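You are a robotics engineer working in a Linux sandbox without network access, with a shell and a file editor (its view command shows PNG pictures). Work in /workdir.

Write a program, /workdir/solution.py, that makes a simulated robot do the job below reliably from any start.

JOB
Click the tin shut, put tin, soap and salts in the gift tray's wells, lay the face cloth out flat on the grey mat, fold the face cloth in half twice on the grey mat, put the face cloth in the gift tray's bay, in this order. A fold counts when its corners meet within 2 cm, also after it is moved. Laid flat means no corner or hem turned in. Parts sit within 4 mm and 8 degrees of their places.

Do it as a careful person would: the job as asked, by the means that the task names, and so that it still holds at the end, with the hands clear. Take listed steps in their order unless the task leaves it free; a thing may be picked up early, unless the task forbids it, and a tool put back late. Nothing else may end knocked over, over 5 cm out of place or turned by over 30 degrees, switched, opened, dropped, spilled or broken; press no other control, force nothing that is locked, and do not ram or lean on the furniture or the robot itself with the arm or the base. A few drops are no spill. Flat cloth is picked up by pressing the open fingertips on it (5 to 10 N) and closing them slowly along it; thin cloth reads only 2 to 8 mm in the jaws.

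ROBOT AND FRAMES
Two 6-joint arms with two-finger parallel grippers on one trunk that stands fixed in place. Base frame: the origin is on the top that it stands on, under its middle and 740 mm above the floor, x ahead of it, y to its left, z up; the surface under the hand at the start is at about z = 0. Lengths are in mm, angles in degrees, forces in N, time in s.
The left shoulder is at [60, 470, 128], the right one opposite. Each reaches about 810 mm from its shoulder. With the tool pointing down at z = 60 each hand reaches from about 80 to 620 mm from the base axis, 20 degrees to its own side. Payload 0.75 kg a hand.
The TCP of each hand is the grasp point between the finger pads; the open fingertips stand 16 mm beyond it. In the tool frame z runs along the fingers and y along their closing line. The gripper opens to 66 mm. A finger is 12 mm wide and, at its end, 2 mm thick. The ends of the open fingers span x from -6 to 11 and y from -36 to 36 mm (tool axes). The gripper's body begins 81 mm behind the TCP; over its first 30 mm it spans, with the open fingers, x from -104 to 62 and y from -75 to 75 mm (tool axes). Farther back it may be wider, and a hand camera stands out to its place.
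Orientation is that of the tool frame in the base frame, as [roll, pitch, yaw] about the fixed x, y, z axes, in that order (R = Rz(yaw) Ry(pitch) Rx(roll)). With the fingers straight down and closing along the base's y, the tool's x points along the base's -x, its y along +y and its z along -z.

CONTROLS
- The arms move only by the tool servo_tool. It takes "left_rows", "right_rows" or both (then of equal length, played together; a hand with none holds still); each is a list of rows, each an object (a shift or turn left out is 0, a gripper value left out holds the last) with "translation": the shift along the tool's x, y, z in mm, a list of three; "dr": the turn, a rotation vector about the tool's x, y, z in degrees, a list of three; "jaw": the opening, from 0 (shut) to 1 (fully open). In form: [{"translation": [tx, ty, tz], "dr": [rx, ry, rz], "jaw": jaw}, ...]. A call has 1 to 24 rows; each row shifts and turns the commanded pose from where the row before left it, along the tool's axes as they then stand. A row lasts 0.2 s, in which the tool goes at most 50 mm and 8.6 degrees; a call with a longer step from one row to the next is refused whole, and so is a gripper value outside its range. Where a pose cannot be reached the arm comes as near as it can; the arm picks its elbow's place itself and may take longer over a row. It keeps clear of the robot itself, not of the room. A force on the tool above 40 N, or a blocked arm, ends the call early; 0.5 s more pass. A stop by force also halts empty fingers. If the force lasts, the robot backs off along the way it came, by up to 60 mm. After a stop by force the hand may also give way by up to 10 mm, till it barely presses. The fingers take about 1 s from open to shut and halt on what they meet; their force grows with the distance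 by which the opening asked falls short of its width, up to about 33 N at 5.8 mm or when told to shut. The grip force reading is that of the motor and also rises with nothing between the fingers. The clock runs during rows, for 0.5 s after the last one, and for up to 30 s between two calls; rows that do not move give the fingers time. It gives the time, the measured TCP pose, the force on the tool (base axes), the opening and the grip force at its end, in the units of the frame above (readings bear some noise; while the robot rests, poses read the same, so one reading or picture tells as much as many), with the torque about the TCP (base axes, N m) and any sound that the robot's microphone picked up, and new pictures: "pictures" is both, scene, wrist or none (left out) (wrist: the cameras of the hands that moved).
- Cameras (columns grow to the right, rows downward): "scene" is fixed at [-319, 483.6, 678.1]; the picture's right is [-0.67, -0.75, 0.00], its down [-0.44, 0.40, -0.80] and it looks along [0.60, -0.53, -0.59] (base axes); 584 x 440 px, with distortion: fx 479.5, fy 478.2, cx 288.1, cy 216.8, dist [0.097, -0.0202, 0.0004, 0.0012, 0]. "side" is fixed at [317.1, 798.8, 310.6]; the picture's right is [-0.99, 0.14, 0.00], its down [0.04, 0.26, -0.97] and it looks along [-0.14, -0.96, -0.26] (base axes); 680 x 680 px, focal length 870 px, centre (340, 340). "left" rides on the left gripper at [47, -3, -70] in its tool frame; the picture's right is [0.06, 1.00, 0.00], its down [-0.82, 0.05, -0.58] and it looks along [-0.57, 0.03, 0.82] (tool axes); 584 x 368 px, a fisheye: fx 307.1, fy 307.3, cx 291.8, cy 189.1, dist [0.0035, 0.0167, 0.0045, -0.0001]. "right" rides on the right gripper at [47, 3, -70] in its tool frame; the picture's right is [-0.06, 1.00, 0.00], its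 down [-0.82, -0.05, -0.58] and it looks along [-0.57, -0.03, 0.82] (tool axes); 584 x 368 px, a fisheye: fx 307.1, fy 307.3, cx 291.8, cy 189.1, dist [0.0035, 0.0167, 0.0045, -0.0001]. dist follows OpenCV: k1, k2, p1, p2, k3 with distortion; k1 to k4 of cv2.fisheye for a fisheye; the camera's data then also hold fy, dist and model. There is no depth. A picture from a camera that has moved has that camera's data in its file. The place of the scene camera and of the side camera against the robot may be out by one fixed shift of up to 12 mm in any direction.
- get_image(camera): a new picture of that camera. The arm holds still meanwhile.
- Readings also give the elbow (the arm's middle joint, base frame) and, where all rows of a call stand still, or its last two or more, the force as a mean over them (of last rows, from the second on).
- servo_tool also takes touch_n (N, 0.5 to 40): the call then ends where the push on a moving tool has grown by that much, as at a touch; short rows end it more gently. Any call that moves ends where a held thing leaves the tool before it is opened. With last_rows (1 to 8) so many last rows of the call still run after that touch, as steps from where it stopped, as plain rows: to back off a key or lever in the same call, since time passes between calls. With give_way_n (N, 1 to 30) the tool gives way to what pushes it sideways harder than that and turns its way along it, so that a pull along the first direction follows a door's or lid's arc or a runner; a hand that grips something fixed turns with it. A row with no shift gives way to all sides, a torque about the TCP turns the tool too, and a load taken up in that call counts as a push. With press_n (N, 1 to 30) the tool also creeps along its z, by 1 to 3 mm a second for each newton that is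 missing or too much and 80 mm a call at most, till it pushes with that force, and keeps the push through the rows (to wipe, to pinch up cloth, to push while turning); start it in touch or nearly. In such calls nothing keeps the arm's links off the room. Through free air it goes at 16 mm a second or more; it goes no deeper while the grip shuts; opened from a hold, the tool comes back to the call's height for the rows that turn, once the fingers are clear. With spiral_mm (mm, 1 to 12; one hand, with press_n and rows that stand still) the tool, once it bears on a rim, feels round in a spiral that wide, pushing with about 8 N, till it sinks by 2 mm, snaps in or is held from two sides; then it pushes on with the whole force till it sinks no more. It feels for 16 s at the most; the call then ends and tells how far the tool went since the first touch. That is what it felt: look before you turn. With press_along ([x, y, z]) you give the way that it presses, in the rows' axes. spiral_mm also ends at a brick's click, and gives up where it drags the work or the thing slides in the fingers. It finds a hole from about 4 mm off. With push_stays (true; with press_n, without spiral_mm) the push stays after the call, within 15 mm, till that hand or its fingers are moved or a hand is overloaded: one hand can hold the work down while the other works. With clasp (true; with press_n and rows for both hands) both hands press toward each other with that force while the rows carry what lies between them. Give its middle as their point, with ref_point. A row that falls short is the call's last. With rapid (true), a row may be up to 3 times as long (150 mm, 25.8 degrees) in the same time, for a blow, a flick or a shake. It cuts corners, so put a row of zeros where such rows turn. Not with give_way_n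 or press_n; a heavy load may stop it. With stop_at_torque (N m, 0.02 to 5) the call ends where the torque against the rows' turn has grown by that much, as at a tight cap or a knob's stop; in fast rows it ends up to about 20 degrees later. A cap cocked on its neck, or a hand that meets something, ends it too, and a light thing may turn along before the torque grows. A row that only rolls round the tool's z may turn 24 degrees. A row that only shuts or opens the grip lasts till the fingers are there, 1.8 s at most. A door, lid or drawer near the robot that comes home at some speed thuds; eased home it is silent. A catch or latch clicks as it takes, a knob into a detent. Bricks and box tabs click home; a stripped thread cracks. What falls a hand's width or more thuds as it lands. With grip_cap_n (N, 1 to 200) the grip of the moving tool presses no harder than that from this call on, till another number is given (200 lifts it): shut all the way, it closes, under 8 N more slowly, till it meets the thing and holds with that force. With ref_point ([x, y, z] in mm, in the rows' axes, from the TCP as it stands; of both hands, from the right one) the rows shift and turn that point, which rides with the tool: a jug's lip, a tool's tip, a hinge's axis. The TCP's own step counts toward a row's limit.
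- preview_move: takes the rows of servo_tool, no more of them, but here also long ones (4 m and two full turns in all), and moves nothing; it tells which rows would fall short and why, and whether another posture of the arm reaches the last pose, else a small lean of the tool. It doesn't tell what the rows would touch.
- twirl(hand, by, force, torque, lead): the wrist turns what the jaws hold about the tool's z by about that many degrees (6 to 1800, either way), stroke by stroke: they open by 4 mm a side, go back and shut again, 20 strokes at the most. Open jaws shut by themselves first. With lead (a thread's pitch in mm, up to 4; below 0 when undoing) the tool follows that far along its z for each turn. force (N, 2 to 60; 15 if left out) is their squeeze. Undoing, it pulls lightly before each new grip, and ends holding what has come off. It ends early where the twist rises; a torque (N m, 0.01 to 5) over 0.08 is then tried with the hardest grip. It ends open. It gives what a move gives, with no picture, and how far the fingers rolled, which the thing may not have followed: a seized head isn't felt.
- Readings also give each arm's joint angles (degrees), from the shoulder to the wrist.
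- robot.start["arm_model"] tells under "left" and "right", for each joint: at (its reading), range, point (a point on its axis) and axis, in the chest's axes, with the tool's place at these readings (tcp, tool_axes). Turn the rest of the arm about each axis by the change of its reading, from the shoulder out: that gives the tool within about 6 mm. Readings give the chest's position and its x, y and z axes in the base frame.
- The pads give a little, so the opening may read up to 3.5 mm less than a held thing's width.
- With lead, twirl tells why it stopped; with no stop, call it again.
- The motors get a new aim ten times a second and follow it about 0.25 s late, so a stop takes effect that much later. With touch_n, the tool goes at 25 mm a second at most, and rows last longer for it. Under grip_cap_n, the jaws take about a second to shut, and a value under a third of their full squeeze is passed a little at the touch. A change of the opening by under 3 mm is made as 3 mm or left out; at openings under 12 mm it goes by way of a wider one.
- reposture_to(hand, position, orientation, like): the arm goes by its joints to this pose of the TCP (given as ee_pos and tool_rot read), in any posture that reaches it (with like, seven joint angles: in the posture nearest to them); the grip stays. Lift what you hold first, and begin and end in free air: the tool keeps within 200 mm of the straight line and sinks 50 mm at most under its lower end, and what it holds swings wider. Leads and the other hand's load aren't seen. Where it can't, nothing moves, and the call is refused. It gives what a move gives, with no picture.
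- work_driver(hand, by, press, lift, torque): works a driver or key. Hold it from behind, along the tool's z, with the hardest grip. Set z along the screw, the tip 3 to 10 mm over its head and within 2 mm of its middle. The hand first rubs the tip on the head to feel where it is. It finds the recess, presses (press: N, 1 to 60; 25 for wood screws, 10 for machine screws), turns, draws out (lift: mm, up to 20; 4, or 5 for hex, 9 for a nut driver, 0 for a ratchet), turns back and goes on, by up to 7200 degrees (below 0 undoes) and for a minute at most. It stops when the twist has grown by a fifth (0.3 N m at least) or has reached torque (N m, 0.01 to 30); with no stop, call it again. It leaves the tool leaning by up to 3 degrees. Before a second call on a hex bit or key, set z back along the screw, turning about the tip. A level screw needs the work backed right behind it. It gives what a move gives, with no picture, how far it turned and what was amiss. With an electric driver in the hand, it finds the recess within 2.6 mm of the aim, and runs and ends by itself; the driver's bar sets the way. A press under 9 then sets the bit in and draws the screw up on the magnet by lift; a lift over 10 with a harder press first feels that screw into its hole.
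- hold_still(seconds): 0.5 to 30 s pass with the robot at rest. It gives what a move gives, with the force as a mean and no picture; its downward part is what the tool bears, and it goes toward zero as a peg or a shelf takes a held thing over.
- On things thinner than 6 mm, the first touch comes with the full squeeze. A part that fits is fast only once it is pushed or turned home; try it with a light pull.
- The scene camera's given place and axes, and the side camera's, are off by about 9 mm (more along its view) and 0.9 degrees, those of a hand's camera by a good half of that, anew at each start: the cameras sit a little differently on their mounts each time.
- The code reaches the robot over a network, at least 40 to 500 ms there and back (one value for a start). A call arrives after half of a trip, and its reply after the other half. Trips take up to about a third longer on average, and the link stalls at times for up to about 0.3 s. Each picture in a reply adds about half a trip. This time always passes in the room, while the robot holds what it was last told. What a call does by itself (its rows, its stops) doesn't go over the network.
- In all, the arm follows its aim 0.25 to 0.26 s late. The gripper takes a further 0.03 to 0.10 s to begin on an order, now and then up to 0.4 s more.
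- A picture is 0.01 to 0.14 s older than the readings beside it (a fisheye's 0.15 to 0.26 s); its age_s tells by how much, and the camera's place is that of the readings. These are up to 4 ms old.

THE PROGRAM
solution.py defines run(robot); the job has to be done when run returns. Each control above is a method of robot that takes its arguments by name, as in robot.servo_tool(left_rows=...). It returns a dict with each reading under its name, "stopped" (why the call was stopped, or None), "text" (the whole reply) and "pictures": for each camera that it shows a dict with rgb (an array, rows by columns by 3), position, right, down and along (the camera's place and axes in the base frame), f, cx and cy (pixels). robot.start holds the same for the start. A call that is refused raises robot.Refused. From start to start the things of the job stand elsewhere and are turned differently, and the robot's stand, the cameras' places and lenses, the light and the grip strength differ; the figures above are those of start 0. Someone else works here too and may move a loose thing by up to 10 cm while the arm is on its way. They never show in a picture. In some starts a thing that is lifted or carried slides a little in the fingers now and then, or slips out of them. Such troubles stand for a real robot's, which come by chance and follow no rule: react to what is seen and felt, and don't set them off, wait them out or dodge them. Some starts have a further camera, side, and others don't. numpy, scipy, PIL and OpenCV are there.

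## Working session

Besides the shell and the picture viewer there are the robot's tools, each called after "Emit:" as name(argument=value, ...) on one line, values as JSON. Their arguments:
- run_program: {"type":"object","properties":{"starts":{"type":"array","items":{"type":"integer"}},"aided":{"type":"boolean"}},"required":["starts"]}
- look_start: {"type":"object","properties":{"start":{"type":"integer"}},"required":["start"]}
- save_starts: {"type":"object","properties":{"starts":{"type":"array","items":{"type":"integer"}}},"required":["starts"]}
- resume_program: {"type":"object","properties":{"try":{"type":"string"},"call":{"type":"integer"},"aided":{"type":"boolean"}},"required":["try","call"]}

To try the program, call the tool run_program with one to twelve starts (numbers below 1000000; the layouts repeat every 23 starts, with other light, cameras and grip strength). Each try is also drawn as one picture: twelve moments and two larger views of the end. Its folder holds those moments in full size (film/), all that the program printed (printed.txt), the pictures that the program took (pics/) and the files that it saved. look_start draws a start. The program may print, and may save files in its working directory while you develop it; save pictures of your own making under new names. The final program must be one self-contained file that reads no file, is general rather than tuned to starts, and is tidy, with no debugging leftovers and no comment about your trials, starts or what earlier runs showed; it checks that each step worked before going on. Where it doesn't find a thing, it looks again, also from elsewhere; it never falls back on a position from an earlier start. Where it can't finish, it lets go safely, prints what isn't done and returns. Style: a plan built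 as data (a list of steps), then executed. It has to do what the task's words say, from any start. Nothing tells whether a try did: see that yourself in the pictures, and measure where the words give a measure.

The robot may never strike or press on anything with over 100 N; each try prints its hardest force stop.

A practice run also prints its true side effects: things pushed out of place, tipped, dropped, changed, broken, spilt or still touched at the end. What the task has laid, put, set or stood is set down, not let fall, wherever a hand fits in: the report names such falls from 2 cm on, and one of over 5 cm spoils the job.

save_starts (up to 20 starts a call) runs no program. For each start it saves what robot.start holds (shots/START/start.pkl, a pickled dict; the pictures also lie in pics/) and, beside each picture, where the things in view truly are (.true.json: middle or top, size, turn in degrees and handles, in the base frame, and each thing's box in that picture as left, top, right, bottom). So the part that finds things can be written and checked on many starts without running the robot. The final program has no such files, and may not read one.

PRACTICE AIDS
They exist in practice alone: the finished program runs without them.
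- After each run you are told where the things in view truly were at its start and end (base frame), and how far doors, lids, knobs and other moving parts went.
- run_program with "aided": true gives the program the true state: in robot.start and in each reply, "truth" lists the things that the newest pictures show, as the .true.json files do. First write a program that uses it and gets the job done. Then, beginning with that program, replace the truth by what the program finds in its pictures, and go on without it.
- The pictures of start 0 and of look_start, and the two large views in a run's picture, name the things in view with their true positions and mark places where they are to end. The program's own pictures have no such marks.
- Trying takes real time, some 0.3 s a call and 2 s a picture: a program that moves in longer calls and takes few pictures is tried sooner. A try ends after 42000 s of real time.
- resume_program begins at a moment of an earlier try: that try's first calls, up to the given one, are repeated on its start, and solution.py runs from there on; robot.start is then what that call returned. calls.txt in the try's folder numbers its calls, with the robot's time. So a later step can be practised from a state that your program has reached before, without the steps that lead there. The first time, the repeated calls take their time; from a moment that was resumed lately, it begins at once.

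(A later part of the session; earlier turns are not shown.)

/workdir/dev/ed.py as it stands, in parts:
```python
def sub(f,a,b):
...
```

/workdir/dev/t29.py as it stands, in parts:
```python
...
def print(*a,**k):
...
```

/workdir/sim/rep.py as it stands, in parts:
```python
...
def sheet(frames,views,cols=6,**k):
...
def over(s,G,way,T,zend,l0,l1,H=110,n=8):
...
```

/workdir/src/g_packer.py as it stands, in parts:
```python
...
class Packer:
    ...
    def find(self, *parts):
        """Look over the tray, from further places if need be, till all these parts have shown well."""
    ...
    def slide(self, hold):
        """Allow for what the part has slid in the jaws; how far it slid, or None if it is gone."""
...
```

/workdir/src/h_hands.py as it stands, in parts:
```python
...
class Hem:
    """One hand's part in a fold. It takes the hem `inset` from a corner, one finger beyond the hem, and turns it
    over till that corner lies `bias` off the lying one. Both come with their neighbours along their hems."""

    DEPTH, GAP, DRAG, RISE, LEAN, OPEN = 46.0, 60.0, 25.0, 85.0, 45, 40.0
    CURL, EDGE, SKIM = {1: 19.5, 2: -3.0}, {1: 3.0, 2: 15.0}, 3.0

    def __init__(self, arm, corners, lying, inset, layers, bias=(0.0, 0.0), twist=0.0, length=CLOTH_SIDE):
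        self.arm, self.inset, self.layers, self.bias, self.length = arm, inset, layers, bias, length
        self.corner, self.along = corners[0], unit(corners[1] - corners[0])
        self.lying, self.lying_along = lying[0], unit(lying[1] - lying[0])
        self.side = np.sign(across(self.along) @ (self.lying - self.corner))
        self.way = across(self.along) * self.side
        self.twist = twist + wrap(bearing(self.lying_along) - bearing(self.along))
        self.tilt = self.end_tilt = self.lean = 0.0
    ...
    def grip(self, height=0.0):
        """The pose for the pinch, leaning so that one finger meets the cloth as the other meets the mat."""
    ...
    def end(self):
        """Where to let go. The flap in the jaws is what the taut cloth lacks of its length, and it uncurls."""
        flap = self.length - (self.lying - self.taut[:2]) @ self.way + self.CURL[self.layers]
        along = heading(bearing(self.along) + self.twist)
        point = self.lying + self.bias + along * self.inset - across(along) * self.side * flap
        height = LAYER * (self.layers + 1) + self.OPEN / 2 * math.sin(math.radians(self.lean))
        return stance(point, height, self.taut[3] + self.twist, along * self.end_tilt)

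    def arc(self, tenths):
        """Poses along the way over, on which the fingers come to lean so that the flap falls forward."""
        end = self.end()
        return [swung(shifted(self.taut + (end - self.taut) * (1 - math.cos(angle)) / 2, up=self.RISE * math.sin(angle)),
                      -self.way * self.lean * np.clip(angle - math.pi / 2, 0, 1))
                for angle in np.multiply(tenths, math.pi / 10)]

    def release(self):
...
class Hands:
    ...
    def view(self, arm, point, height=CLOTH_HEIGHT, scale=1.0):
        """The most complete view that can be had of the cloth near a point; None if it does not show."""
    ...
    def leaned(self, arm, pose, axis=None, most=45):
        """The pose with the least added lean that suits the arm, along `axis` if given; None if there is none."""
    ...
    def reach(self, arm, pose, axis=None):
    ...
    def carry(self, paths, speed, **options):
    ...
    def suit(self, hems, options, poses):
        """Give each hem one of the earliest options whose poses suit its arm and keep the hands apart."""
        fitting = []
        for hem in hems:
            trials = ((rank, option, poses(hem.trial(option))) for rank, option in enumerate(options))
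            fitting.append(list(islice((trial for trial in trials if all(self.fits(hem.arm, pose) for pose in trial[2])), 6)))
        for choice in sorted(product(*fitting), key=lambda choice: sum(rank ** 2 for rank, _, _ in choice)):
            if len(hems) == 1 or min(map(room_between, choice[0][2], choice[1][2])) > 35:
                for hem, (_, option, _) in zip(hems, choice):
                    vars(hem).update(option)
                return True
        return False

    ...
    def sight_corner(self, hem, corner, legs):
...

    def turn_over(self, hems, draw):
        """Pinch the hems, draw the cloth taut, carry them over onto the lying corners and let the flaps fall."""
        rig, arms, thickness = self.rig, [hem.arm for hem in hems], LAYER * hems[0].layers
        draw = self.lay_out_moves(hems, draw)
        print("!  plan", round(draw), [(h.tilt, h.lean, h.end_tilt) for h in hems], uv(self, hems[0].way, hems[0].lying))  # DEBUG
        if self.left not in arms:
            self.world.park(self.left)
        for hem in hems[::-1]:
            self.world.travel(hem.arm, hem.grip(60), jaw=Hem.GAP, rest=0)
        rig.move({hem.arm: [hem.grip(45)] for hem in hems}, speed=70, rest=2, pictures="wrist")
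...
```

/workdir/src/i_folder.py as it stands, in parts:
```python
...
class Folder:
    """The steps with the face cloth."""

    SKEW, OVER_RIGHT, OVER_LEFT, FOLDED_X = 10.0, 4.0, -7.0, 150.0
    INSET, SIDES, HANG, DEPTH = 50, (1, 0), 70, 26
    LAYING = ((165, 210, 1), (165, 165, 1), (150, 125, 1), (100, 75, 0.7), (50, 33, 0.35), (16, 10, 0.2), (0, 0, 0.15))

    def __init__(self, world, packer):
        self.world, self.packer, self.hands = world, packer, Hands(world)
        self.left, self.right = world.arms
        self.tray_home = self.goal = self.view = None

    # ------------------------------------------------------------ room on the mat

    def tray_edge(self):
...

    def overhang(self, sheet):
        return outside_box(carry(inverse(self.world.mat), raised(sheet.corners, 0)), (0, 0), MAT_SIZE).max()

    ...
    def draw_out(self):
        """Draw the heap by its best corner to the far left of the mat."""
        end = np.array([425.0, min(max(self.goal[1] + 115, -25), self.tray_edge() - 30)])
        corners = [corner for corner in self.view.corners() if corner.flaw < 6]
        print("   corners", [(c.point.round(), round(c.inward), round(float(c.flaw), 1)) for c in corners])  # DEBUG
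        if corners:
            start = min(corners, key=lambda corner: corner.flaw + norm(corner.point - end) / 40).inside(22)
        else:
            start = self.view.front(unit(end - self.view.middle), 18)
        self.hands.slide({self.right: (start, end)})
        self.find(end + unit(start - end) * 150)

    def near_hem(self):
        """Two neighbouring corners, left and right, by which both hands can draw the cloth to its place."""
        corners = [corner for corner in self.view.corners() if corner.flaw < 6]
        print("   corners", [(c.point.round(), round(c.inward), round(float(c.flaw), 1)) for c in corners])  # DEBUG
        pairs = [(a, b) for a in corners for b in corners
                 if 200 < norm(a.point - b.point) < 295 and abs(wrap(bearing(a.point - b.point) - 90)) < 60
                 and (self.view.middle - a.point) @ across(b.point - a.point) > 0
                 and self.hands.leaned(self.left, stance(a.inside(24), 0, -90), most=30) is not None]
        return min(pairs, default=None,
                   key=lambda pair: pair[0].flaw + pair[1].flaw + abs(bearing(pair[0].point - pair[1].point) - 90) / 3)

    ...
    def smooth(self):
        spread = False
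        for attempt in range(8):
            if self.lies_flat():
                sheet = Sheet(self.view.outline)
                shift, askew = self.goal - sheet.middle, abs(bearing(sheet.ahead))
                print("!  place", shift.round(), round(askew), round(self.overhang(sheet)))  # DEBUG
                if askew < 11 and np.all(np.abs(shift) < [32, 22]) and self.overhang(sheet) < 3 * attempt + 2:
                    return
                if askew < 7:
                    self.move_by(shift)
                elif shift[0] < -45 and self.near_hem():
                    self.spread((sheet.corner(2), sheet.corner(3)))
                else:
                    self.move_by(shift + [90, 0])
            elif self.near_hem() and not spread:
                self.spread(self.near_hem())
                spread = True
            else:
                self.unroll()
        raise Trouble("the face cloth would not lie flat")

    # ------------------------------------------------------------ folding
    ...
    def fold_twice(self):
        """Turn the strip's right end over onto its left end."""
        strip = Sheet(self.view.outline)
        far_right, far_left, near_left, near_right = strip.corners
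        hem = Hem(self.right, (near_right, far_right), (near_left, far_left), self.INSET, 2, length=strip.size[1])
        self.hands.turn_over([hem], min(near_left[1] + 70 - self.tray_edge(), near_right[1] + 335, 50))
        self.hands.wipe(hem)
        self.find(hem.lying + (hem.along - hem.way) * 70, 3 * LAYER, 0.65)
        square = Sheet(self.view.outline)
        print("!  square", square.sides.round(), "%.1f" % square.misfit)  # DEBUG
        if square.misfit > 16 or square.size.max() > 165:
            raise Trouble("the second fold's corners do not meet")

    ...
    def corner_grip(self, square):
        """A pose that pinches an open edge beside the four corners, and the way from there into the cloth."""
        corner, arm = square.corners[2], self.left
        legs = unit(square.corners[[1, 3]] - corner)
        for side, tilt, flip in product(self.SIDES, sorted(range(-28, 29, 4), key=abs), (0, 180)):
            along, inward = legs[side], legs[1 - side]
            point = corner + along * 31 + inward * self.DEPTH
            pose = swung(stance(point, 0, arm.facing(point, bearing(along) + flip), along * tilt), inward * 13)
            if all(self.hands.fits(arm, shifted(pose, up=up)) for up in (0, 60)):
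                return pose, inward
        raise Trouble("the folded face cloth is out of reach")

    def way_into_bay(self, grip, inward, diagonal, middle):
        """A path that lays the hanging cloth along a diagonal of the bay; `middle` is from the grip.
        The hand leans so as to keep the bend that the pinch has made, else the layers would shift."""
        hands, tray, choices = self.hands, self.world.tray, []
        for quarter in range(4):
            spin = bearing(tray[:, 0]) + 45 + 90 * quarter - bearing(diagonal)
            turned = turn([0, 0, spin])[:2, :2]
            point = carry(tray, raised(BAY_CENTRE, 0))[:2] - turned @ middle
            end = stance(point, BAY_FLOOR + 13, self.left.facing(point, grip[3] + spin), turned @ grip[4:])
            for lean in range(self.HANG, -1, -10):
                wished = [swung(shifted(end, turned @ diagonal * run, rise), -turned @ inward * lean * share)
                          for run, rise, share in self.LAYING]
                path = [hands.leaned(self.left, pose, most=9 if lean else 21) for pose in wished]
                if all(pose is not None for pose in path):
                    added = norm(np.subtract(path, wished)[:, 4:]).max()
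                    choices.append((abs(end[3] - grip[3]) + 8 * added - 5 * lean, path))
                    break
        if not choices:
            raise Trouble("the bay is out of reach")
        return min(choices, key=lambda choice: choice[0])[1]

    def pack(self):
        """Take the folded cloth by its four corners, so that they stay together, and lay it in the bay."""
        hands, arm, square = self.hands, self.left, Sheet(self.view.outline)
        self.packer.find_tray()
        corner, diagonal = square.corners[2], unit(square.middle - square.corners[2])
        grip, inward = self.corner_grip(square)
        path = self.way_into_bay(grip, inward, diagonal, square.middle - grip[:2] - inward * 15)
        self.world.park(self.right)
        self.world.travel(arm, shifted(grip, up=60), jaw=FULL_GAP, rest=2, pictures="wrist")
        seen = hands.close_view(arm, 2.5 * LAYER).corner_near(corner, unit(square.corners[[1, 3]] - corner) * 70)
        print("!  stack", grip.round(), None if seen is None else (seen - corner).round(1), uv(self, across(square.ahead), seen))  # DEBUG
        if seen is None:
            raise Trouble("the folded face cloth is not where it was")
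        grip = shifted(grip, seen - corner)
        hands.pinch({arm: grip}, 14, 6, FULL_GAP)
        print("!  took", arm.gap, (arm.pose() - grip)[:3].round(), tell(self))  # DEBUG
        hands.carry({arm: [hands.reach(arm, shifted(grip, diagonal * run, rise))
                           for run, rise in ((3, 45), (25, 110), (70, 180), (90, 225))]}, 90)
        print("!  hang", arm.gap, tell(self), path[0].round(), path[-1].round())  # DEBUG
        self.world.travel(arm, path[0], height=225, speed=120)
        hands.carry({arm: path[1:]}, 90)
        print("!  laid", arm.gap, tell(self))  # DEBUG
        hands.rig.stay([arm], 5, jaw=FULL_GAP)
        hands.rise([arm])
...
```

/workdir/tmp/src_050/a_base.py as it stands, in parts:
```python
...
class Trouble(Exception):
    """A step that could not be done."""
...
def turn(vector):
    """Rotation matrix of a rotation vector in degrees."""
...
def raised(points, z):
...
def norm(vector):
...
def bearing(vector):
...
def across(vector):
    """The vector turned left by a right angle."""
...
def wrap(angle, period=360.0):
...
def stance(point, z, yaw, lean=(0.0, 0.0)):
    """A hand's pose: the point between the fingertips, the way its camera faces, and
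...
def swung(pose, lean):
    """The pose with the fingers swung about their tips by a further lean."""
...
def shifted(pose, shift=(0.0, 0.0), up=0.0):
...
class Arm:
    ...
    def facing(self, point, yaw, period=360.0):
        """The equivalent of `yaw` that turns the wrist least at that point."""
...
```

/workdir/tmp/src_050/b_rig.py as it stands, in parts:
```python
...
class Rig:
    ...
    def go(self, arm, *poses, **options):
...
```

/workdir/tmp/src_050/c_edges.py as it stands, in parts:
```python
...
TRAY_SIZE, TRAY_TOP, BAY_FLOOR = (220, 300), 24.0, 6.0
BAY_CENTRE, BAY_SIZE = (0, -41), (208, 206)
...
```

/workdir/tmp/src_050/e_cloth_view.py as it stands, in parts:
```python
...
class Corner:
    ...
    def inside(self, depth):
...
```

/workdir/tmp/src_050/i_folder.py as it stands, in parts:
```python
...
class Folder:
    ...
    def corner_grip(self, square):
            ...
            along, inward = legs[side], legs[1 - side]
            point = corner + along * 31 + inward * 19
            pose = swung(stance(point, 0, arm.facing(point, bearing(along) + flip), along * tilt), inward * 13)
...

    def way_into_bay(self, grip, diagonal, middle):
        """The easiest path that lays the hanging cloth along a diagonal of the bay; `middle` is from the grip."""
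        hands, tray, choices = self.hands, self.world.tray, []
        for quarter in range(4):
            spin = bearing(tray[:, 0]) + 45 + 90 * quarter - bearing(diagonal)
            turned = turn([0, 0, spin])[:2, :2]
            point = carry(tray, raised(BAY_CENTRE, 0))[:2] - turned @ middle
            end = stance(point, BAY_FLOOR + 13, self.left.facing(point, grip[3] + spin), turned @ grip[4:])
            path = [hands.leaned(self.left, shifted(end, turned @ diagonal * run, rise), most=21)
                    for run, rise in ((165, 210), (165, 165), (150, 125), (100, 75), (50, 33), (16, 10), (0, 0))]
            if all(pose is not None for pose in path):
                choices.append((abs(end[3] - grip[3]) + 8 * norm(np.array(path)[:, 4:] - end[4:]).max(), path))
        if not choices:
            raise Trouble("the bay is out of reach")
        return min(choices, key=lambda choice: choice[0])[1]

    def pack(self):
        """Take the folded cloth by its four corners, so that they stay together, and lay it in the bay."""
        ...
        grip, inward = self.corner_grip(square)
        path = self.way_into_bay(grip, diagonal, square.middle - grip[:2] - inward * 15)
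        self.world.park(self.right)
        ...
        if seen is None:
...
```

```bash
cd /workdir; cat dev/e26.py dev/e19.py dev/tell.py dev/w.py dev/snap.py dev/build.sh dev/final.sh dev/t48.py
```

```text
def op(F,name,kind='d',inset=31,depth=52,swing=13,force=6,gap=66,hang=0,low=0,pin=0,endz=13):
    hands,arm,W=F.hands,F.left,F.world; rig=hands.rig
    sq=Sheet(F.view.outline); C=trueC(F); K=np.roll(sq.corners,2-int(norm(sq.corners-C[:,:2].mean(0)).argmin()),0)
    way=unit(K[2]-K[3]+K[1]-K[0]); i,j,k={'d':(2,3,1),'b':(2,1,3),'f':(1,0,2)}[kind]; nl=K[i]; legs=unit(K[[j,k]]-nl)
    along=legs[0]; inward=across(along)*np.sign(across(along)@legs[1]); g=nl+along*inset+inward*(depth-gap/2); grip=None
    for tilt,flip in product(sorted(range(-28,29,4),key=abs),(0,180)):
        p=swung(stance(g,0,arm.facing(g,bearing(along)+flip),along*tilt),inward*swing)
        if grip is None and hands.fits(arm,p) and hands.fits(arm,shifted(p,up=60)): grip=p
    if grip is None: raise Trouble('no grip')
    W.park(F.right); W.travel(arm,shifted(grip,up=60),jaw=gap,rest=2,pictures='wrist')
    seen=hands.close_view(arm,2.5*LAYER).corner_near(nl,legs*70); mid=sq.middle-grip[:2]-inward*15
    print('!  op',name,grip.round(),None if seen is None else (seen-nl).round(1),tell(F,way))
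    if seen is not None: grip=shifted(grip,seen-nl)
    d=inward if inset>50 else unit(legs.sum(0)); k=(100 if inset>50 else 146)/165
    if pin:
        for up in (23,14): rig.go(arm,shifted(grip,up=up),speed=70,rest=0)
        rig.play({arm:[None]*7+[shifted(grip,inward*pin*s,14) for s in (.2,.4,.6,.8,1,1)]},press_n=force,press_along=unit(-tool_frame(grip)[2,:3]).tolist(),jaw=gap*np.r_[np.ones(7),.8,.6,.4,.2,0,0])
        if not hands.holds([arm]): raise Trouble('not caught')
    else: hands.pinch({arm:grip},14,force,gap)
    rig.robot.get_image(camera='left'); print('!  took',arm.gap,(arm.pose()-grip)[:3].round(),tell(F,way))
    goal=np.array([228 if kind!='f' else 215,min(-105,F.tray_edge()-95)]); end=shifted(grip,goal-mid-grip[:2],endz)
    if low:
        here=np.r_[arm.pose()[:2],grip[2:]]; back=shifted(here,-d*25)
        path=[hands.reach(arm,p) for p in (shifted(here,up=25),shifted(here,up=low),shifted(back,up=low),shifted(back,up=endz))]; hands.carry({arm:path},70)
    else:
        up=[hands.reach(arm,shifted(grip,d*r*k,z*k)) for r,z in ((3,45),(25,110),(70,180),(90,240))]
        path=[hands.reach(arm,swung(shifted(end,d*r*k,z*k),-inward*hang*s)) for r,z,s in ((150,230,1),(150,165,1),(135,130,1),(90,85,0.7),(45,40,0.35),(16,10,0.2),(0,0,0.15))]
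        hands.carry({arm:up+path},90)
    print('!  laid',arm.gap,tell(F,way))
    rig.stay([arm],5,jaw=gap); hands.rise([arm]); rig.robot.get_image(camera='left'); r=tell(F,way); print('!  free',r)
    F.find(np.array(corners_now(rig)['centre'][:2],float),3*LAYER,0.65)
    return r.startswith('<4') and int(r[3:].split()[0])<45
OPS=[('base',{}),('low',dict(low=40)),('swing22',dict(swing=22)),('force12',dict(force=12)),('pin',dict(pin=26)),('force3',dict(force=3)),('far',dict(kind='f',inset=60,depth=52,hang=0)),('inset42',dict(inset=42)),('inset21',dict(inset=21))]
def run(robot):
    W=World(Rig(robot)); steps=plan(W); n=variant(); F=steps[6].action.__self__; print('! V',n)
    try:
        for k in (0,5,6,7,8):
            if k>6: snap(F,str(k))
            steps[k].action()
        snap(F,'9')
        for m in range(5):
            name,v=OPS[(n+m*2)%len(OPS)]
            if not op(F,name,**v): break
    except Trouble as e: print('! trouble',e)
    clear_hands(W)
ECHO=0

def tidy(F,end,inward,diag,way):
    H,arm=F.hands,F.left; rig=H.rig
    p=H.reach(arm,stance(end[:2]+inward*12,BAY_FLOOR+38,end[3]))
    rig.go(arm,shifted(p,up=30),jaw=0,rest=4); rig.go(arm,p,speed=60)
    rig.go(arm,shifted(p,up=-17),speed=30,rest=3); z=arm.pose()[2]; f=arm.force[2]
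    rig.go(arm,shifted(p,up=30)); print('!  pat %.0f %.0f'%(z,f),tell(F,way))
    a,b=(H.reach(arm,stance(end[:2]+inward*15+diag*r,BAY_FLOOR+F.WIPE,end[3])) for r in (50,-22))
    rig.go(arm,shifted(a,up=45),shifted(a,up=8),speed=80); rig.go(arm,a,b,speed=40); z=arm.pose()[2]
    rig.go(arm,shifted(b,up=50)); print('!  swept %.0f'%z,tell(F,way))
def run(robot):
    W=World(Rig(robot)); steps=plan(W); n=variant(); F=steps[6].action.__self__
    Folder.SKEW,Folder.OVER_RIGHT,Folder.OVER_LEFT=((12,3,-7),(17,3,-7),(14,-1,-3))[n%3]; Folder.WIPE=(21,25)[n//3%2]
    print('! V',n,Folder.SKEW,Folder.OVER_RIGHT,Folder.OVER_LEFT,Folder.WIPE)
    for k,step in enumerate(steps):
        try:
            if k>5: snap(F,str(k))
            print('! step',step.name,'%.0f'%W.rig.reply['time_s']) if step.name[:3] in('lay','hav') else 0; step.action()
        except Trouble as e:
            print('! trouble',e)
            if 'meet' not in str(e): break
    clear_hands(W)
ECHO=0

def corners_now(rig,cam='side'):
    r=rig.robot
    o=r.get_image(camera=cam if cam in r.start['pictures'] else 'scene'); t=truth(o,'face cloth')
    if t is None: t=truth(r.get_image(camera='scene'),'face cloth')
    return t
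def tell(F,way=None):
    t=corners_now(F.world.rig)
    if t is None: return 'unseen'
    C=np.array(t['own_corners']); print('   cloth',C.astype(int).tolist(),t['lies_open'],t['top_z'])
    D=norm(C[:,None,:2]-C[None,:,:2]); o=t['lies_open']
    if D.max()<120:
        a=np.array([0,1.]) if way is None else way; Q=(C[:,:2]-C[:,:2].mean(0))@np.array([a,-across(a)]).T
        return '<4:%.0f al%s ac%s z%s top%.0f>'%(D.max(),Q[:,0].round().astype(int),Q[:,1].round().astype(int),C[:,2].astype(int),t['top_z'])
    if max(D[1,2],D[0,3])<60: return '<2: %s %s>'%((C[2]-C[1]).astype(int),(C[3]-C[0]).astype(int))
    return '<%.2f %s>'%(o,norm(C-np.roll(C,-1,0)).round().astype(int))

def trueC(F):
    t=corners_now(F.world.rig); return np.array(t['own_corners'],float) if t else np.zeros((4,3))
def uv(F,way,o=None):
    C=trueC(F); Q=(C[:,:2]-(C[:,:2].mean(0) if o is None else o))@np.array([way,-across(way)]).T
    print('   true',C.astype(int).tolist(),'way',np.round(way,4).tolist(),'o',None if o is None else np.round(o,1).tolist())
    return ' '.join('%d,%d,%d'%(round(a),round(b),round(z)) for (a,b),z in zip(Q,C[:,2]))
def variant():
    import fcntl
    with open('/workdir/tmp/count.txt','a+') as f:
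        fcntl.flock(f,fcntl.LOCK_EX); f.seek(0); n=len(f.read()); f.write('x')
    return n

def snap(F,tag):
    import pickle
    W,P=F.world,F.packer; names={TRAY:'TRAY',MAT:'MAT',LID:'LID',TIN:'TIN',SHUT_TIN:'SHUT_TIN',SOAP:'SOAP',SALTS:'SALTS'}
    pickle.dump(dict(n=W.rig.robot.n,arms=[a.__dict__ for a in W.arms],W={names[k]:v for k,v in W.places.items()},P={names[k]:v for k,v in P.places.items()},
        seated=[names[k] for k in P.seated],F={k:v for k,v in F.__dict__.items() if v is None or isinstance(v,(np.ndarray,float,int))},
        view=None if F.view is None else {k:v for k,v in F.view.__dict__.items() if k!='camera'}),open('snap_%s.pkl'%tag,'wb'))
    print('   snap',tag,W.rig.robot.n)
def restore(robot,run,s,tag):
    import pickle
    d=pickle.load(open('/workdir/runs/%03d_start%d/snap_%s.pkl'%(run,s,tag),'rb')); rig=Rig.__new__(Rig); rig.robot,rig.reply,rig.snaps=robot,robot.start,0
    rig.left,rig.right=Arm.__new__(Arm),Arm.__new__(Arm)
    for a,x in zip((rig.left,rig.right),d['arms']): a.__dict__=x; a.update(robot.start)
    W=World(rig); g=globals(); W.places={g[k]:v for k,v in d['W'].items()}; P=Packer(W); P.places={g[k]:v for k,v in d['P'].items()}; P.seated={g[k] for k in d['seated']}
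    F=Folder(W,P); F.__dict__.update(d['F'])
    if d['view']: F.view=ClothView.__new__(ClothView); F.view.__dict__=d['view']
    return F
#!/bin/bash
# usage: build.sh [experiment file]   (with logging wrapper)
cd /workdir
if [ -n "$1" ]; then cat src/[a-y]_*.py dev/cals.py "$@" dev/logwrap.py > solution.py; else cat src/[a-z]_*.py dev/logwrap.py > solution.py; fi
python3 -c "import ast;ast.parse(open('solution.py').read())"
#!/bin/bash
# the self-contained program: no DEBUG lines, no wrapper
cd /workdir
cat src/[a-z]_*.py | grep -v '# DEBUG$' | sed 's/print("! /print("/' > solution.py
python3 -c "import ast;ast.parse(open('solution.py').read())" && wc -l solution.py && grep -n 'print(' solution.py
import sys,re,glob,numpy as np
np.set_printoptions(suppress=True,linewidth=200,precision=1)
def q(l): return np.array([[int(x) for x in m] for m in re.findall(r'(-?\d+),(-?\d+),(-?\d+)',l)[:4]],float)
def four(l):
    m=re.search(r'<4:(\d+) al\[(.*?)\] ac\[(.*?)\] z\[(.*?)\]',l)
    return None if not m else (int(m[1]),np.array([m[k].split() for k in(2,3,4)],float).T)
f=lambda v:' '.join('%3.0f'%x for x in np.ravel(v))
def desc(Q): return '%s |%s |%s'%(f((Q[0]-Q[1])[:2]),f((Q[2]-Q[3])[:2]),f((Q[:2].mean(0)-Q[2:].mean(0))[:2]))
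import os; TAGS=os.environ.get('T','bay').split(',')
print('start variant         | fold1 R(s,x) L(s,x) | max c0-c1 | c2-c3 | mov-lie  z0 || bay max ...'); R=[]
for run in sys.argv[1:]:
  for d in sorted(glob.glob('/workdir/runs/%03d_*'%int(run)),key=lambda d:int(d.split('start')[1])):
    T=[l[1:].strip() for l in open(d+'/trace.txt') if l.startswith('!')]; g=lambda t:[l for l in T if l.startswith(t)]
    row='%3s %-16s'%(d.split('start')[1],' '.join(g('V')[0].split()[2:]) if g('V') else '')
    D=[l for l in g('done') if not four(l)]
    if D: Q=q(D[-1]); a,b=Q[1]-Q[0],Q[2]-Q[3]; row+='|'+f([a[1],a[0],b[1],b[0]])
    else: row+='|'+' '*15
    for tag in (g('wiped') or g('done'),*(g(t) for t in TAGS)):
        if tag and four(tag[-1]): m,Q=four(tag[-1]); row+=' ||%3d: %s z%2d'%(m,desc(Q),Q[0,2])
    print(row,*g('trouble'),*g('could'))
```

```bash
cd /workdir; cp -r src tmp/src_064; cat > /tmp/e.py <<'EOF'
exec(open('/workdir/dev/ed.py').read())
# ---- fold 1 / fold 2
sub('h_','''    CURL, EDGE, SKIM = {1: 19.5, 2: -3.0}, {1: 3.0, 2: 15.0}, 3.0
''','''    FLAP, EDGE, SKIM = {1: (1.0, 19.5), 2: (0.4, 26.5)}, {1: 3.0, 2: 15.0}, 3.0
''')
sub('h_','''        """Where to let go. The flap in the jaws is what the taut cloth lacks of its length, and it uncurls."""
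        flap = self.length - (self.lying - self.taut[:2]) @ self.way + self.CURL[self.layers]
''','''        """Where to let go. The flap in the jaws grows with what the taut cloth lacks of its length."""
        flap = np.polyval(self.FLAP[self.layers], self.length - (self.lying - self.taut[:2]) @ self.way)
''')
sub('h_','''        """Poses along the way over, on which the fingers come to lean so that the flap falls forward."""
        end = self.end()
        return [swung(shifted(self.taut + (end - self.taut) * (1 - math.cos(angle)) / 2, up=self.RISE * math.sin(angle)),
                      -self.way * self.lean * np.clip(angle - math.pi / 2, 0, 1))
                for angle in np.multiply(tenths, math.pi / 10)]
''','''        """Poses along the way over. At the top the fingers keep out of the camera's line to the lying corner;
        then they come to lean so that the flap falls forward."""
        end, aside = self.end(), -self.along * (4 + self.end_tilt / 2) * (self.layers > 1)
        return [swung(self.taut + (end - self.taut) * (1 - math.cos(angle)) / 2
                      + np.r_[0, 0, self.RISE, 0, aside] * math.sin(angle),
                      -self.way * self.lean * np.clip(angle - math.pi / 2, 0, 1))
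                for angle in np.multiply(tenths, math.pi / 10)]
''')
sub('h_','''        for hem in hems:
            seen = self.sight_corner(hem, hem.lying, (hem.lying_along * 90, -hem.way * 70))
            hem.lying = hem.lying if seen is None else seen
        print("!  apex",''','''        self.aim(hems)
        print("!  apex",''')
sub('h_','''    def turn_over(self, hems, draw):
''','''    def aim(self, hems):
        """From the top of the arc, see where the lying corners are; a cloth that has swung round lands askew."""
        seen = [self.sight_corner(hem, hem.lying, (hem.lying_along * 90, -hem.way * 70)) for hem in hems]
        if all(corner is not None for corner in seen):
            swing = (seen[0] - hems[0].lying - seen[-1] + hems[-1].lying) @ hems[0].way
            for hem in hems:
                hem.bias = hem.bias - hems[0].along * 0.36 * np.clip(swing, -14, 14)
        for hem, corner in zip(hems, seen):
            hem.lying = hem.lying if corner is None else corner

    def turn_over(self, hems, draw):
''')
sub('i_','''    SKEW, OVER_RIGHT, OVER_LEFT, FOLDED_X = 10.0, 4.0, -7.0, 150.0
    INSET, SIDES, HANG, DEPTH = 50, (1, 0), 70, 26
    LAYING = ((165, 210, 1), (165, 165, 1), (150, 125, 1), (100, 75, 0.7), (50, 33, 0.35), (16, 10, 0.2), (0, 0, 0.15))
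''','''    SKEW, OVER_RIGHT, OVER_LEFT, ASIDE, FOLDED_X = 10.2, 6.5, -4.5, 2.0, 150.0
    LIFTING = ((3, 40), (22, 97), (62, 159), (80, 212))
    LAYING = ((133, 204), (133, 146), (119, 115), (80, 75), (40, 35), (14, 9), (0, 0))
''')
sub('i_','''        hem = Hem(self.right, (near_right, far_right), (near_left, far_left), self.INSET, 2, length=strip.size[1])
''','''        hem = Hem(self.right, (near_right, far_right), (near_left, far_left), 50, 2,
                  strip.ahead * self.ASIDE, length=strip.size[1])
''')
# ---- pack
sub('i_','product(self.SIDES, sorted','product((1, 0), sorted')
sub('i_','inward * self.DEPTH','inward * 19')
s=open('/workdir/src/i_folder.py').read()
a=s.index('    def way_into_bay'); b=s.index('    def pack(self)')
s=s[:a]+'''    def way_into_bay(self, grip, diagonal, middle):
        """A path that lays the hanging cloth along a diagonal of the bay; `middle` is from the grip."""
        tray, choices = self.world.tray, []
        for quarter in range(4):
            spin = bearing(tray[:, 0]) + 45 + 90 * quarter - bearing(diagonal)
            turned = turn([0, 0, spin])[:2, :2]
            point = carry(tray, raised(BAY_CENTRE, 0))[:2] - turned @ middle
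            end = stance(point, BAY_FLOOR + 13, self.left.facing(point, grip[3] + spin), turned @ grip[4:])
            wished = [shifted(end, turned @ diagonal * run, rise) for run, rise in self.LAYING]
            path = [self.hands.leaned(self.left, pose, most=21) for pose in wished]
            if all(pose is not None for pose in path):
                choices.append((abs(end[3] - grip[3]) + 8 * norm(np.subtract(path, wished)[:, 4:]).max(), path))
        if not choices:
            raise Trouble("the bay is out of reach")
        return min(choices, key=lambda choice: choice[0])[1]

'''+s[b:]
open('/workdir/src/i_folder.py','w').write(s)
sub('i_','self.way_into_bay(grip, inward, diagonal,','self.way_into_bay(grip, diagonal,')
sub('i_','''        hands.carry({arm: [hands.reach(arm, shifted(grip, diagonal * run, rise))
                           for run, rise in ((3, 45), (25, 110), (70, 180), (90, 225))]}, 90)
''','''        hands.carry({arm: [hands.reach(arm, shifted(grip, diagonal * run, rise)) for run, rise in self.LIFTING]}, 90)
''')
sub('i_','height=225, speed=120','height=212, speed=120')
# ---- rotated cloth
sub('i_','''        corners = [corner for corner in self.view.corners() if corner.flaw < 6]
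        print("   corners", [(c.point.round(), round(c.inward), round(float(c.flaw), 1)) for c in corners])  # DEBUG
        if corners:
''','''        corners = self.clean_corners()
        if corners:
''')
sub('i_','''        corners = [corner for corner in self.view.corners() if corner.flaw < 6]
        print("   corners", [(c.point.round(), round(c.inward), round(float(c.flaw), 1)) for c in corners])  # DEBUG
        pairs = [(a, b) for a in corners for b in corners
                 if 200 < norm(a.point - b.point) < 295 and abs(wrap(bearing(a.point - b.point) - 90)) < 60
                 and (self.view.middle - a.point) @ across(b.point - a.point) > 0
                 and self.hands.leaned(self.left, stance(a.inside(24), 0, -90), most=30) is not None]
''','''        pairs = [(a, b) for a, b in product(self.clean_corners(), repeat=2)
                 if 200 < norm(a.point - b.point) < 295 and 62 < bearing(a.point - b.point) < 150
                 and (self.view.middle - a.point) @ across(b.point - a.point) > 0 and self.left_reaches(a)]
''')
sub('i_','''    def overhang(self, sheet):
''','''    def clean_corners(self):
        corners = [corner for corner in self.view.corners() if corner.flaw < 6]
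        print("   corners", [(c.point.round(), round(c.inward), round(float(c.flaw), 1)) for c in corners])  # DEBUG
        return corners

    def left_reaches(self, corner):
        return self.hands.leaned(self.left, stance(corner.inside(24), 0, -90), most=30) is not None

    def overhang(self, sheet):
''')
sub('i_','''    def near_hem(self):
''','''    def swing_round(self):
        """Draw the corner that is to lie near and left toward its place, which frees the corner next to it."""
        end = np.array([190.0, self.goal[1] + 115])
        start = min(self.clean_corners(), key=lambda corner: norm(corner.point - end)).inside(22)
        print("!  swing", start.round(), end.round())  # DEBUG
        self.hands.slide({self.right: (start, end)})
        self.find(self.goal + [60, -20])

    def near_hem(self):
''')
sub('i_','elif shift[0] < -45 and self.near_hem():','elif shift[0] < -45 and self.left_reaches(sheet.corner(2)):')
sub('i_','''                spread = True
            else:
''','''                spread = True
            elif attempt == 0 and self.clean_corners():
                self.swing_round()
            else:
''')
EOF
python3 /tmp/e.py; cat dev/ed.py; cat src/g_packer.py
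```

```text
def sub(f,a,b):
    f='/workdir/src/'+f if '/' not in f else f
    import glob
    f=glob.glob(f+'*')[0]; s=open(f).read(); assert s.count(a)==1,(f,a,s.count(a)); open(f,'w').write(s.replace(a,b))


# ---------------------------------------------------------------- handling tin, lid, soap and salts

class Hold:
    """A part in the jaws: its frame in the tool's, and how the camera saw it when it was taken."""

    def __init__(self, part, local, seen):
        self.part, self.local, self.seen = part, local, seen

    def pose(self, foot, yaw):
        """The hand's pose that has the part's foot at this point."""
        pose = stance(foot, foot[2], yaw)
        pose[:3] += foot - (tool_frame(pose) @ self.local)[:3, 3]
        return pose


class Packer:
    """The left hand's work with the small parts."""

    VIEWS = ((270, 60, -5), (270, -60, -5), (330, 150, -15), (330, -130, -15), (400, 0, -25), (400, 120, -30))

    def __init__(self, world):
        self.world, self.rig, self.arm = world, world.rig, world.rig.left
        self.places = {}
        self.seated = set()

    # ------------------------------------------------------------ seeing

    def ground(self, point):
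        """The height of what a part would stand on at a point; None far from the tray."""
        local = carry(inverse(self.world.tray), raised(point, 0))
        if outside_box(local, (0, 0), TRAY_SIZE) > 0:
            return 0.0 if norm(local) < 350 and norm(point[:2]) > 65 else None
        return BAY_FLOOR if outside_box(local, BAY_CENTRE, BAY_SIZE) < 0 else TRAY_TOP

    def well(self, part):
        centre, depth = WELLS[part]
        return self.world.tray @ flat_frame(*centre, 0, TRAY_TOP - depth)

    def picture(self, hold=None, search=False):
        """The newest picture; the tray's place is brought up to date from it."""
        camera = self.world.camera(self.arm)
        places = dict(self.places)
        if hold:
            places[hold.part] = self.arm.true_tool() @ hold.local
        hidden = sum(cover(camera, carry(place, part.bulk)) for part, place in places.items()) > 0
        self.tray_seen = self.world.follow_tray(camera, hidden, search)
        self.places.update({part: self.well(part) for part in self.seated})
        return camera

    def spot(self, part, camera, hold=None, least=0.55):
        """Update a part's place from a picture if it shows better than `least`; its score then, else 0."""
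        view = PartView(part, camera)
        if hold:
            view.clear &= ~ndimage.binary_dilation(hold.part.colour(camera.rgb) > 0.3, iterations=3)
        place, score = view.near(self.places[part]) if part in self.places else (None, 0.0)
        if score < 0.8:
            elsewhere = view.search(self.ground)
            place, score = elsewhere if elsewhere[1] > score + 0.12 else (place, score)
        print("   spot", part.name, "%.2f" % score, None if place is None else carry(inverse(self.world.tray), place[:3, 3]))  # DEBUG
        if score <= least:
            return 0.0
        self.places[part] = place
        return score

    def find(self, *parts):
        """Look over the tray, from further places if need be, till all these parts have shown well."""
        scores = dict.fromkeys(parts, 0.55)
        for distance, twist, tilt in self.VIEWS:
            if self.world.look(self.arm, carry(self.world.tray, raised(BAY_CENTRE, 0)), distance, twist, tilt):
                camera = self.picture(search=True)
                for part in {*self.places, *parts} - self.seated if self.tray_seen else ():
                    least = scores.get(part, 0.8)
                    scores[part] = self.spot(part, camera, least=min(least, 0.85)) or least
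                if min(scores.values()) >= 0.8:
                    return
        missing = [part.name for part in parts if scores[part] == 0.55]
        if missing:
            raise Trouble(" and ".join(missing) + " could not be found")

    def in_jaws(self, part, local):
        """Where the newest picture shows the held part in the tool's frame, or None."""
        camera = Camera(self.rig.reply["pictures"][self.arm.side])
        camera.place = self.arm.mount
        seen, score = PartView(part, camera).near(local, rises=True)
        print("   in jaws", "%.2f" % score, seen[:3, 3] - local[:3, 3], self.arm.gap)  # DEBUG
        return seen if score > 0.5 and self.arm.gap > part.width - 6 else None

    # ------------------------------------------------------------ planning

    def finger_room(self, part, pose, opening):
        """How far the opened fingers stay from the other parts and from the tray's walls."""
        fingers = pose[:2] + np.outer([-1, 1], across(heading(pose[3]))) * (opening / 2 + 3)
        room = [norm(fingers - place[:2, 3]).min() - other.radius - 6 - 0.3 * (place[2, 3] + other.height - pose[2])
                for other, place in self.places.items()
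                if other is not part and place[2, 3] + other.height > pose[2] - 3
                and norm(place[:2, 3] - pose[:2]) > 15]
        if pose[2] < TRAY_TOP + 1.5:
            local = carry(inverse(self.world.tray), raised(fingers, 0))
            walls = np.maximum(-outside_box(local, BAY_CENTRE, BAY_SIZE), outside_box(local, (0, 0), TRAY_SIZE))
            room.append(walls.min() - 7)
        return min(room + [10.0])

    def best_stance(self, part, place, opening, goal=None):
        """The hand's pose for a part at `place` that also suits `goal`; a round part is not turned on the way."""
        goal = place if goal is None else goal
        spin = 0 if part.round else wrap(bearing(goal[:, 1]) - bearing(place[:, 1]), 180)
        over_walls = np.clip(TRAY_TOP + 2 - place[2, 3], part.grip_height, max(part.height - 8, part.grip_height))
        choices = []
        for more in range(0, 360, 15 if part.round else 180):
            yaw = self.arm.facing(place[:2, 3], bearing(place[:, 1]) + more)
            for height in {part.grip_height, over_walls}:
                first, last = (stance(spot[:2, 3], spot[2, 3] + height, yaw + turned)
                               for spot, turned in ((place, 0), (goal, spin)))
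                room = min(self.finger_room(part, first, opening), self.finger_room(part, last, part.width + 12))
                choices.append((abs(yaw + spin / 2 - self.arm.outward(first)) / 60 + height / 4 - room, first, last))
        for _, first, last in sorted(choices, key=lambda choice: choice[0]):
            if self.world.can_stand(self.arm, first, 20) and self.world.can_stand(self.arm, last, 20):
                return first
        if goal is place:
            raise Trouble(part.name + " is out of reach")
        return self.best_stance(part, place, opening)

    def route(self, hold, start, end):
        """A path of poses that keeps the held part and the fingers clear of the other parts."""
        foot = min((tool_frame(pose) @ hold.local)[2, 3] for pose in (start, end))
        tall = [(other, place) for other, place in self.places.items() if place[2, 3] + other.height > foot - 4]
        reach = max(hold.part.radius, hold.part.width / 2 + 12) + 5
        for side in sorted(range(-120, 121, 20), key=abs):
            middle = shifted((start + end) / 2, across(unit(end[:2] - start[:2])) * side)
            if self.world.can_stand(self.arm, middle) and all(
                    distance_to_leg(place[:2, 3], a[:2], b[:2]) > other.radius + reach
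                    for other, place in tall for a, b in ((start, middle), (middle, end))):
                return [start, middle, end]
        rise = max([place[2, 3] + other.height + 8 - foot for other, place in tall] + [0])
        return [shifted(start, up=rise), shifted(end, up=rise), end]

    def free_spot(self, part):
        """The place in the bay that is farthest from its walls and from the other parts."""
        def room(place):
            walls = -outside_box(carry(inverse(self.world.tray), place[:3, 3]), BAY_CENTRE, BAY_SIZE)
            return min([walls] + [norm(other[:2, 3] - place[:2, 3]) - 30
                                  for key, other in self.places.items() if key is not part])
        return max((self.world.tray @ flat_frame(BAY_CENTRE[0] + x, BAY_CENTRE[1] + y, 0, BAY_FLOOR)
                    for x in range(-50, 51, 25) for y in range(-50, 51, 25)), key=room)

    # ------------------------------------------------------------ acting

    def rise(self, jaw=None):
        pose = self.arm.goal
        self.rig.go(self.arm, shifted(pose, up=max(95 - pose[2], 30)), speed=120, jaw=jaw)

    def pick(self, part, goal=None):
        """Take a part after two close looks at it; None if it is not where it was or is not held."""
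        arm, opening = self.arm, min(part.width + 20, FULL_GAP)
        grasp = self.best_stance(part, self.places[part], opening, goal)
        top = self.places[part][2, 3] + part.height
        hover = shifted(grasp, heading(grasp[3]) * (-35 if part is SALTS else 0), max(85, top + 25) - grasp[2])
        self.world.travel(arm, hover, height=95, jaw=FULL_GAP, rest=2, pictures="wrist")
        for close in (False, True):
            before = self.places[part]
            if (not self.spot(part, self.picture(), least=0.4)
                    or norm((self.places[part] - before)[:2, 3]) > (4 if close else 15)):
                self.rise()
                return None
            place = self.places[part]
            grasp[:2] = place[:2, 3]
            if not part.round:
                grasp[3] += wrap(bearing(place[:, 1]) - grasp[3], 180)
            if not close:
                self.rig.go(arm, shifted(grasp, up=top + 9 - grasp[2]), speed=90, rest=2, pictures="wrist")
        self.rig.lower(arm, grasp, (10, 4.5, 0), jaw=opening)
        self.rig.stay([arm], 3, jaw=0, pictures="wrist")
        local = inverse(arm.true_tool()) @ flat_frame(*place[:2, 3], arm.pose()[3] + 90, place[2, 3])
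        local[1, 3] = 0
        seen = self.in_jaws(part, local)
        if seen is None:
            self.let_go(part)
            return None
        del self.places[part]
        return Hold(part, seen if norm((seen - local)[:3, 3]) > 6 else local, seen)

    def let_go(self, part):
        self.rig.stay([self.arm], jaw=min(part.width + 12, FULL_GAP))
        self.rise()

    def bring(self, hold, place, rim, aside=0.0):
        """Carry the held part over `place`, or `aside` of it, a little above `rim`; False if it is lost."""
        arm, part, now = self.arm, hold.part, self.arm.goal
        yaw = now[3] + (0 if part.round else wrap(bearing(place[:, 1]) - now[3], 180))
        seated = hold.pose(place[:3, 3], yaw)
        if not self.world.can_stand(arm, seated) or self.finger_room(part, seated, part.width + 12) < 0:
            yaw = self.best_stance(part, place, part.width + 12)[3]
        point = place[:2, 3] + heading(yaw) * aside
        tops = [other[2, 3] + key.height - 6 for key, other in self.places.items()
                if aside and norm(other[:2, 3] - point) < key.radius + part.radius + 15]
        end = hold.pose(raised(point, max(rim, TRAY_TOP, *tops) + 14), yaw)
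        start = shifted(now, up=max(end[2] - now[2], 0))
        return self.rig.go(arm, start, *self.route(hold, start, end), speed=90, rest=2, pictures="wrist")

    def slide(self, hold):
        """Allow for what the part has slid in the jaws; how far it slid, or None if it is gone."""
        seen = self.in_jaws(hold.part, hold.seen) if self.arm.side in self.rig.reply["pictures"] else None
        if seen is None:
            return None
        slid = (seen - hold.seen)[:3, 3] * [1, 0, 1]
        if norm(slid) > 1.2:
            hold.local, hold.seen = frame(slid) @ hold.local, seen
        return norm(slid)

    def feel_in(self, hold, place, rim):
        """Lower the part into a seat, circling lightly on its rim; True if it got down to `place`."""
        arm = self.arm
        yaw = arm.goal[3] + (0 if hold.part.round else wrap(bearing(place[:, 1]) - arm.goal[3], 180))
        mouth, depth = hold.pose(raised(place[:2, 3], rim), yaw), rim - place[2, 3]
        circles = [shifted(mouth, heading(45 * k) * (1.2 + 0.11 * k), -2 - 0.09 * k) for k in range(16)]
        if not (self.rig.lower(arm, mouth, (9.5, 5.5, 2)) and self.rig.play(
                {arm: [mouth] + [shifted(mouth, up=-2)] * 2 + circles + [shifted(mouth, up=-5)] * 3})):
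            return False
        print("   felt", arm.pose() - mouth, arm.force)  # DEBUG
        if arm.pose()[2] > mouth[2] - 2.2:
            return False
        mouth[:2] = (mouth[:2] + arm.pose()[:2]) / 2
        self.rig.lower(arm, mouth, (-depth,))
        print("   down", arm.pose() - mouth, arm.force)  # DEBUG
        return arm.pose()[2] < mouth[2] - depth + 2.5

    def set_down(self, hold):
        """Put the held part back on the bay's floor."""
        place = self.free_spot(hold.part)
        if self.bring(hold, place, TRAY_TOP) and self.slide(hold) is not None:
            self.rig.lower(self.arm, hold.pose(place[:3, 3], self.arm.goal[3]), (6, -1))
        self.places[hold.part] = place
        self.let_go(hold.part)

    def seat(self, part):
        """The frame that a part is to get to, and the height of the rim round it."""
        if part is LID:
            tin = self.places[TIN]
            return tin @ frame([0, 0, TIN.height - 6.5]), tin[2, 3] + TIN.height
        return self.well(part), TRAY_TOP

    def deliver(self, part):
        """Carry a part into its seat, which is looked at once more on the way, and let it go."""
        hold = self.pick(part, self.seat(part)[0])
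        if hold is None:
            return False
        touched = False
        for _ in range(4):
            place, rim = self.seat(part)
            self.bring(hold, place, rim, 40 if part is LID else 0)
            slid = self.slide(hold)
            if slid is None:
                self.rise(jaw=FULL_GAP)
                return False
            camera = self.picture(hold, search=True)
            if not (self.spot(TIN, camera, hold) if part is LID else self.tray_seen) or (touched and slid > 2.5):
                break
            if norm((self.seat(part)[0] - place)[:2, 3]) > 10:
                continue
            place, rim = self.seat(part)
            if part is LID and not (self.bring(hold, place, rim) and self.slide(hold) is not None):
                continue
            if self.feel_in(hold, place, rim):
                self.let_go(part)
                if part is not LID:
                    self.places[part] = place
                return True
            touched = True
        self.set_down(hold)
        return False

    # ------------------------------------------------------------ the steps

    def press_lid(self):
        """Press the lid home with shut fingers, harder till it snaps."""
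        arm, place = self.arm, self.places[SHUT_TIN]
        touch = stance(place[:2, 3], place[2, 3] + SHUT_TIN.height + 2, arm.goal[3])
        self.world.travel(arm, shifted(touch, up=25), jaw=0, rest=4)
        self.rig.lower(arm, touch, (8, 2))
        snaps = self.rig.snaps
        for force in (14, 30):
            if self.rig.snaps == snaps:
                self.rig.stay([arm], 12, press_n=force)
        self.rise()

    def shut_tin(self):
        self.find(TIN, LID, SOAP, SALTS)
        for _ in range(5):
            snaps = self.rig.snaps
            if self.deliver(LID):
                self.places[SHUT_TIN] = self.places.pop(TIN)
                if self.rig.snaps == snaps:
                    self.press_lid()
                if self.rig.snaps > snaps:
                    return
                self.places[TIN] = self.places.pop(SHUT_TIN)
                self.places[LID] = self.places[TIN] @ frame([0, 0, TIN.height - 4])
                hold = self.pick(LID)
                if hold:
                    self.set_down(hold)
            self.find(TIN, LID)
        raise Trouble("the tin did not click shut")

    def sits_in_well(self, part):
        """Whether a close look shows the part down in its well."""
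        for _ in range(2):
            pose = self.best_stance(part, self.well(part), 0)
            self.world.travel(self.arm, stance(pose[:2] - heading(pose[3]) * 30, 100, pose[3]), height=100,
                              jaw=FULL_GAP, rest=2, pictures="wrist")
            before = self.world.tray
            camera = self.picture(search=True)
            if norm((self.world.tray - before)[:2, 3]) < 10:
                break
        place, score = PartView(part.sunk(WELLS[part][1]), camera).near(self.well(part), rises=True)
        off = inverse(self.well(part)) @ place
        print("!  sits", part.name, "%.2f" % score, off[:3, 3], "%.1f" % bearing(off[:, 0]))  # DEBUG
        return score > 0.55 and norm(off[:2, 3]) < 5 and off[2, 3] < 0.65 * WELLS[part][1]

    def find_tray(self):
        for distance, twist, tilt in self.VIEWS:
            if self.world.look(self.arm, self.world.tray[:2, 3], distance + 40, twist, tilt):
                self.picture(search=True)
                if self.tray_seen:
                    return
        raise Trouble("the gift tray could not be found")

    def wall_grip(self, shift):
        """A pose astride the bay's wall, as nearly in line with the tray's middle and the shift as may be."""
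        tray, half = self.world.tray, np.array(TRAY_SIZE) / 2 - 3
        spots = [((side * half[0], y), 90) for side in (-1, 1) for y in range(-115, 11, 25)]
        spots += [((x, -half[1]), 0) for x in range(-75, 76, 25)]
        spots = [(carry(tray, raised(local, 0))[:2], bearing(tray[:, 0]) + yaw) for local, yaw in spots]
        for point, yaw in sorted(spots, key=lambda spot: abs((spot[0] - tray[:2, 3]) @ across(shift))):
            pose = stance(point, BAY_FLOOR + 7, self.arm.facing(point, yaw, 180))
            if all(self.world.can_stand(self.arm, shifted(pose, share * shift), 30) for share in (0, 1)):
                return pose
        raise Trouble("the gift tray's wall is out of reach")

    def slide_tray(self, point):
        """Slide the tray by its wall till its middle is at that point."""
        for _ in range(4):
            self.find_tray()
            shift = point - self.world.tray[:2, 3]
            print("!  tray off", shift, "%.1f" % bearing(self.world.tray[:, 0]))  # DEBUG
            if norm(shift) < 12:
                return
            pose = self.wall_grip(shift)
            self.world.travel(self.arm, shifted(pose, up=45), jaw=26, rest=3)
            if self.rig.lower(self.arm, pose, (18, 0)):
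                self.rig.stay([self.arm], 3, jaw=0)
                if self.arm.gap > 2 and self.rig.go(self.arm, shifted(pose, shift + unit(shift) * 9), speed=50):
                    self.world.places[TRAY] = frame(raised(shift, 0)) @ self.world.tray
                self.rig.stay([self.arm], 2, jaw=24)
            self.rise()
        raise Trouble("the gift tray would not slide")

    def fill_well(self, part):
        for attempt in range(6):
            if attempt or part not in self.places:
                self.find(part)
            over_well = norm((self.places[part] - self.well(part))[:2, 3]) < 8
            if over_well and self.sits_in_well(part) or self.deliver(part) and self.sits_in_well(part):
                self.seated.add(part)
                return
            print("! again", part.name)  # DEBUG
        raise Trouble(part.name + " did not go into the well")
```

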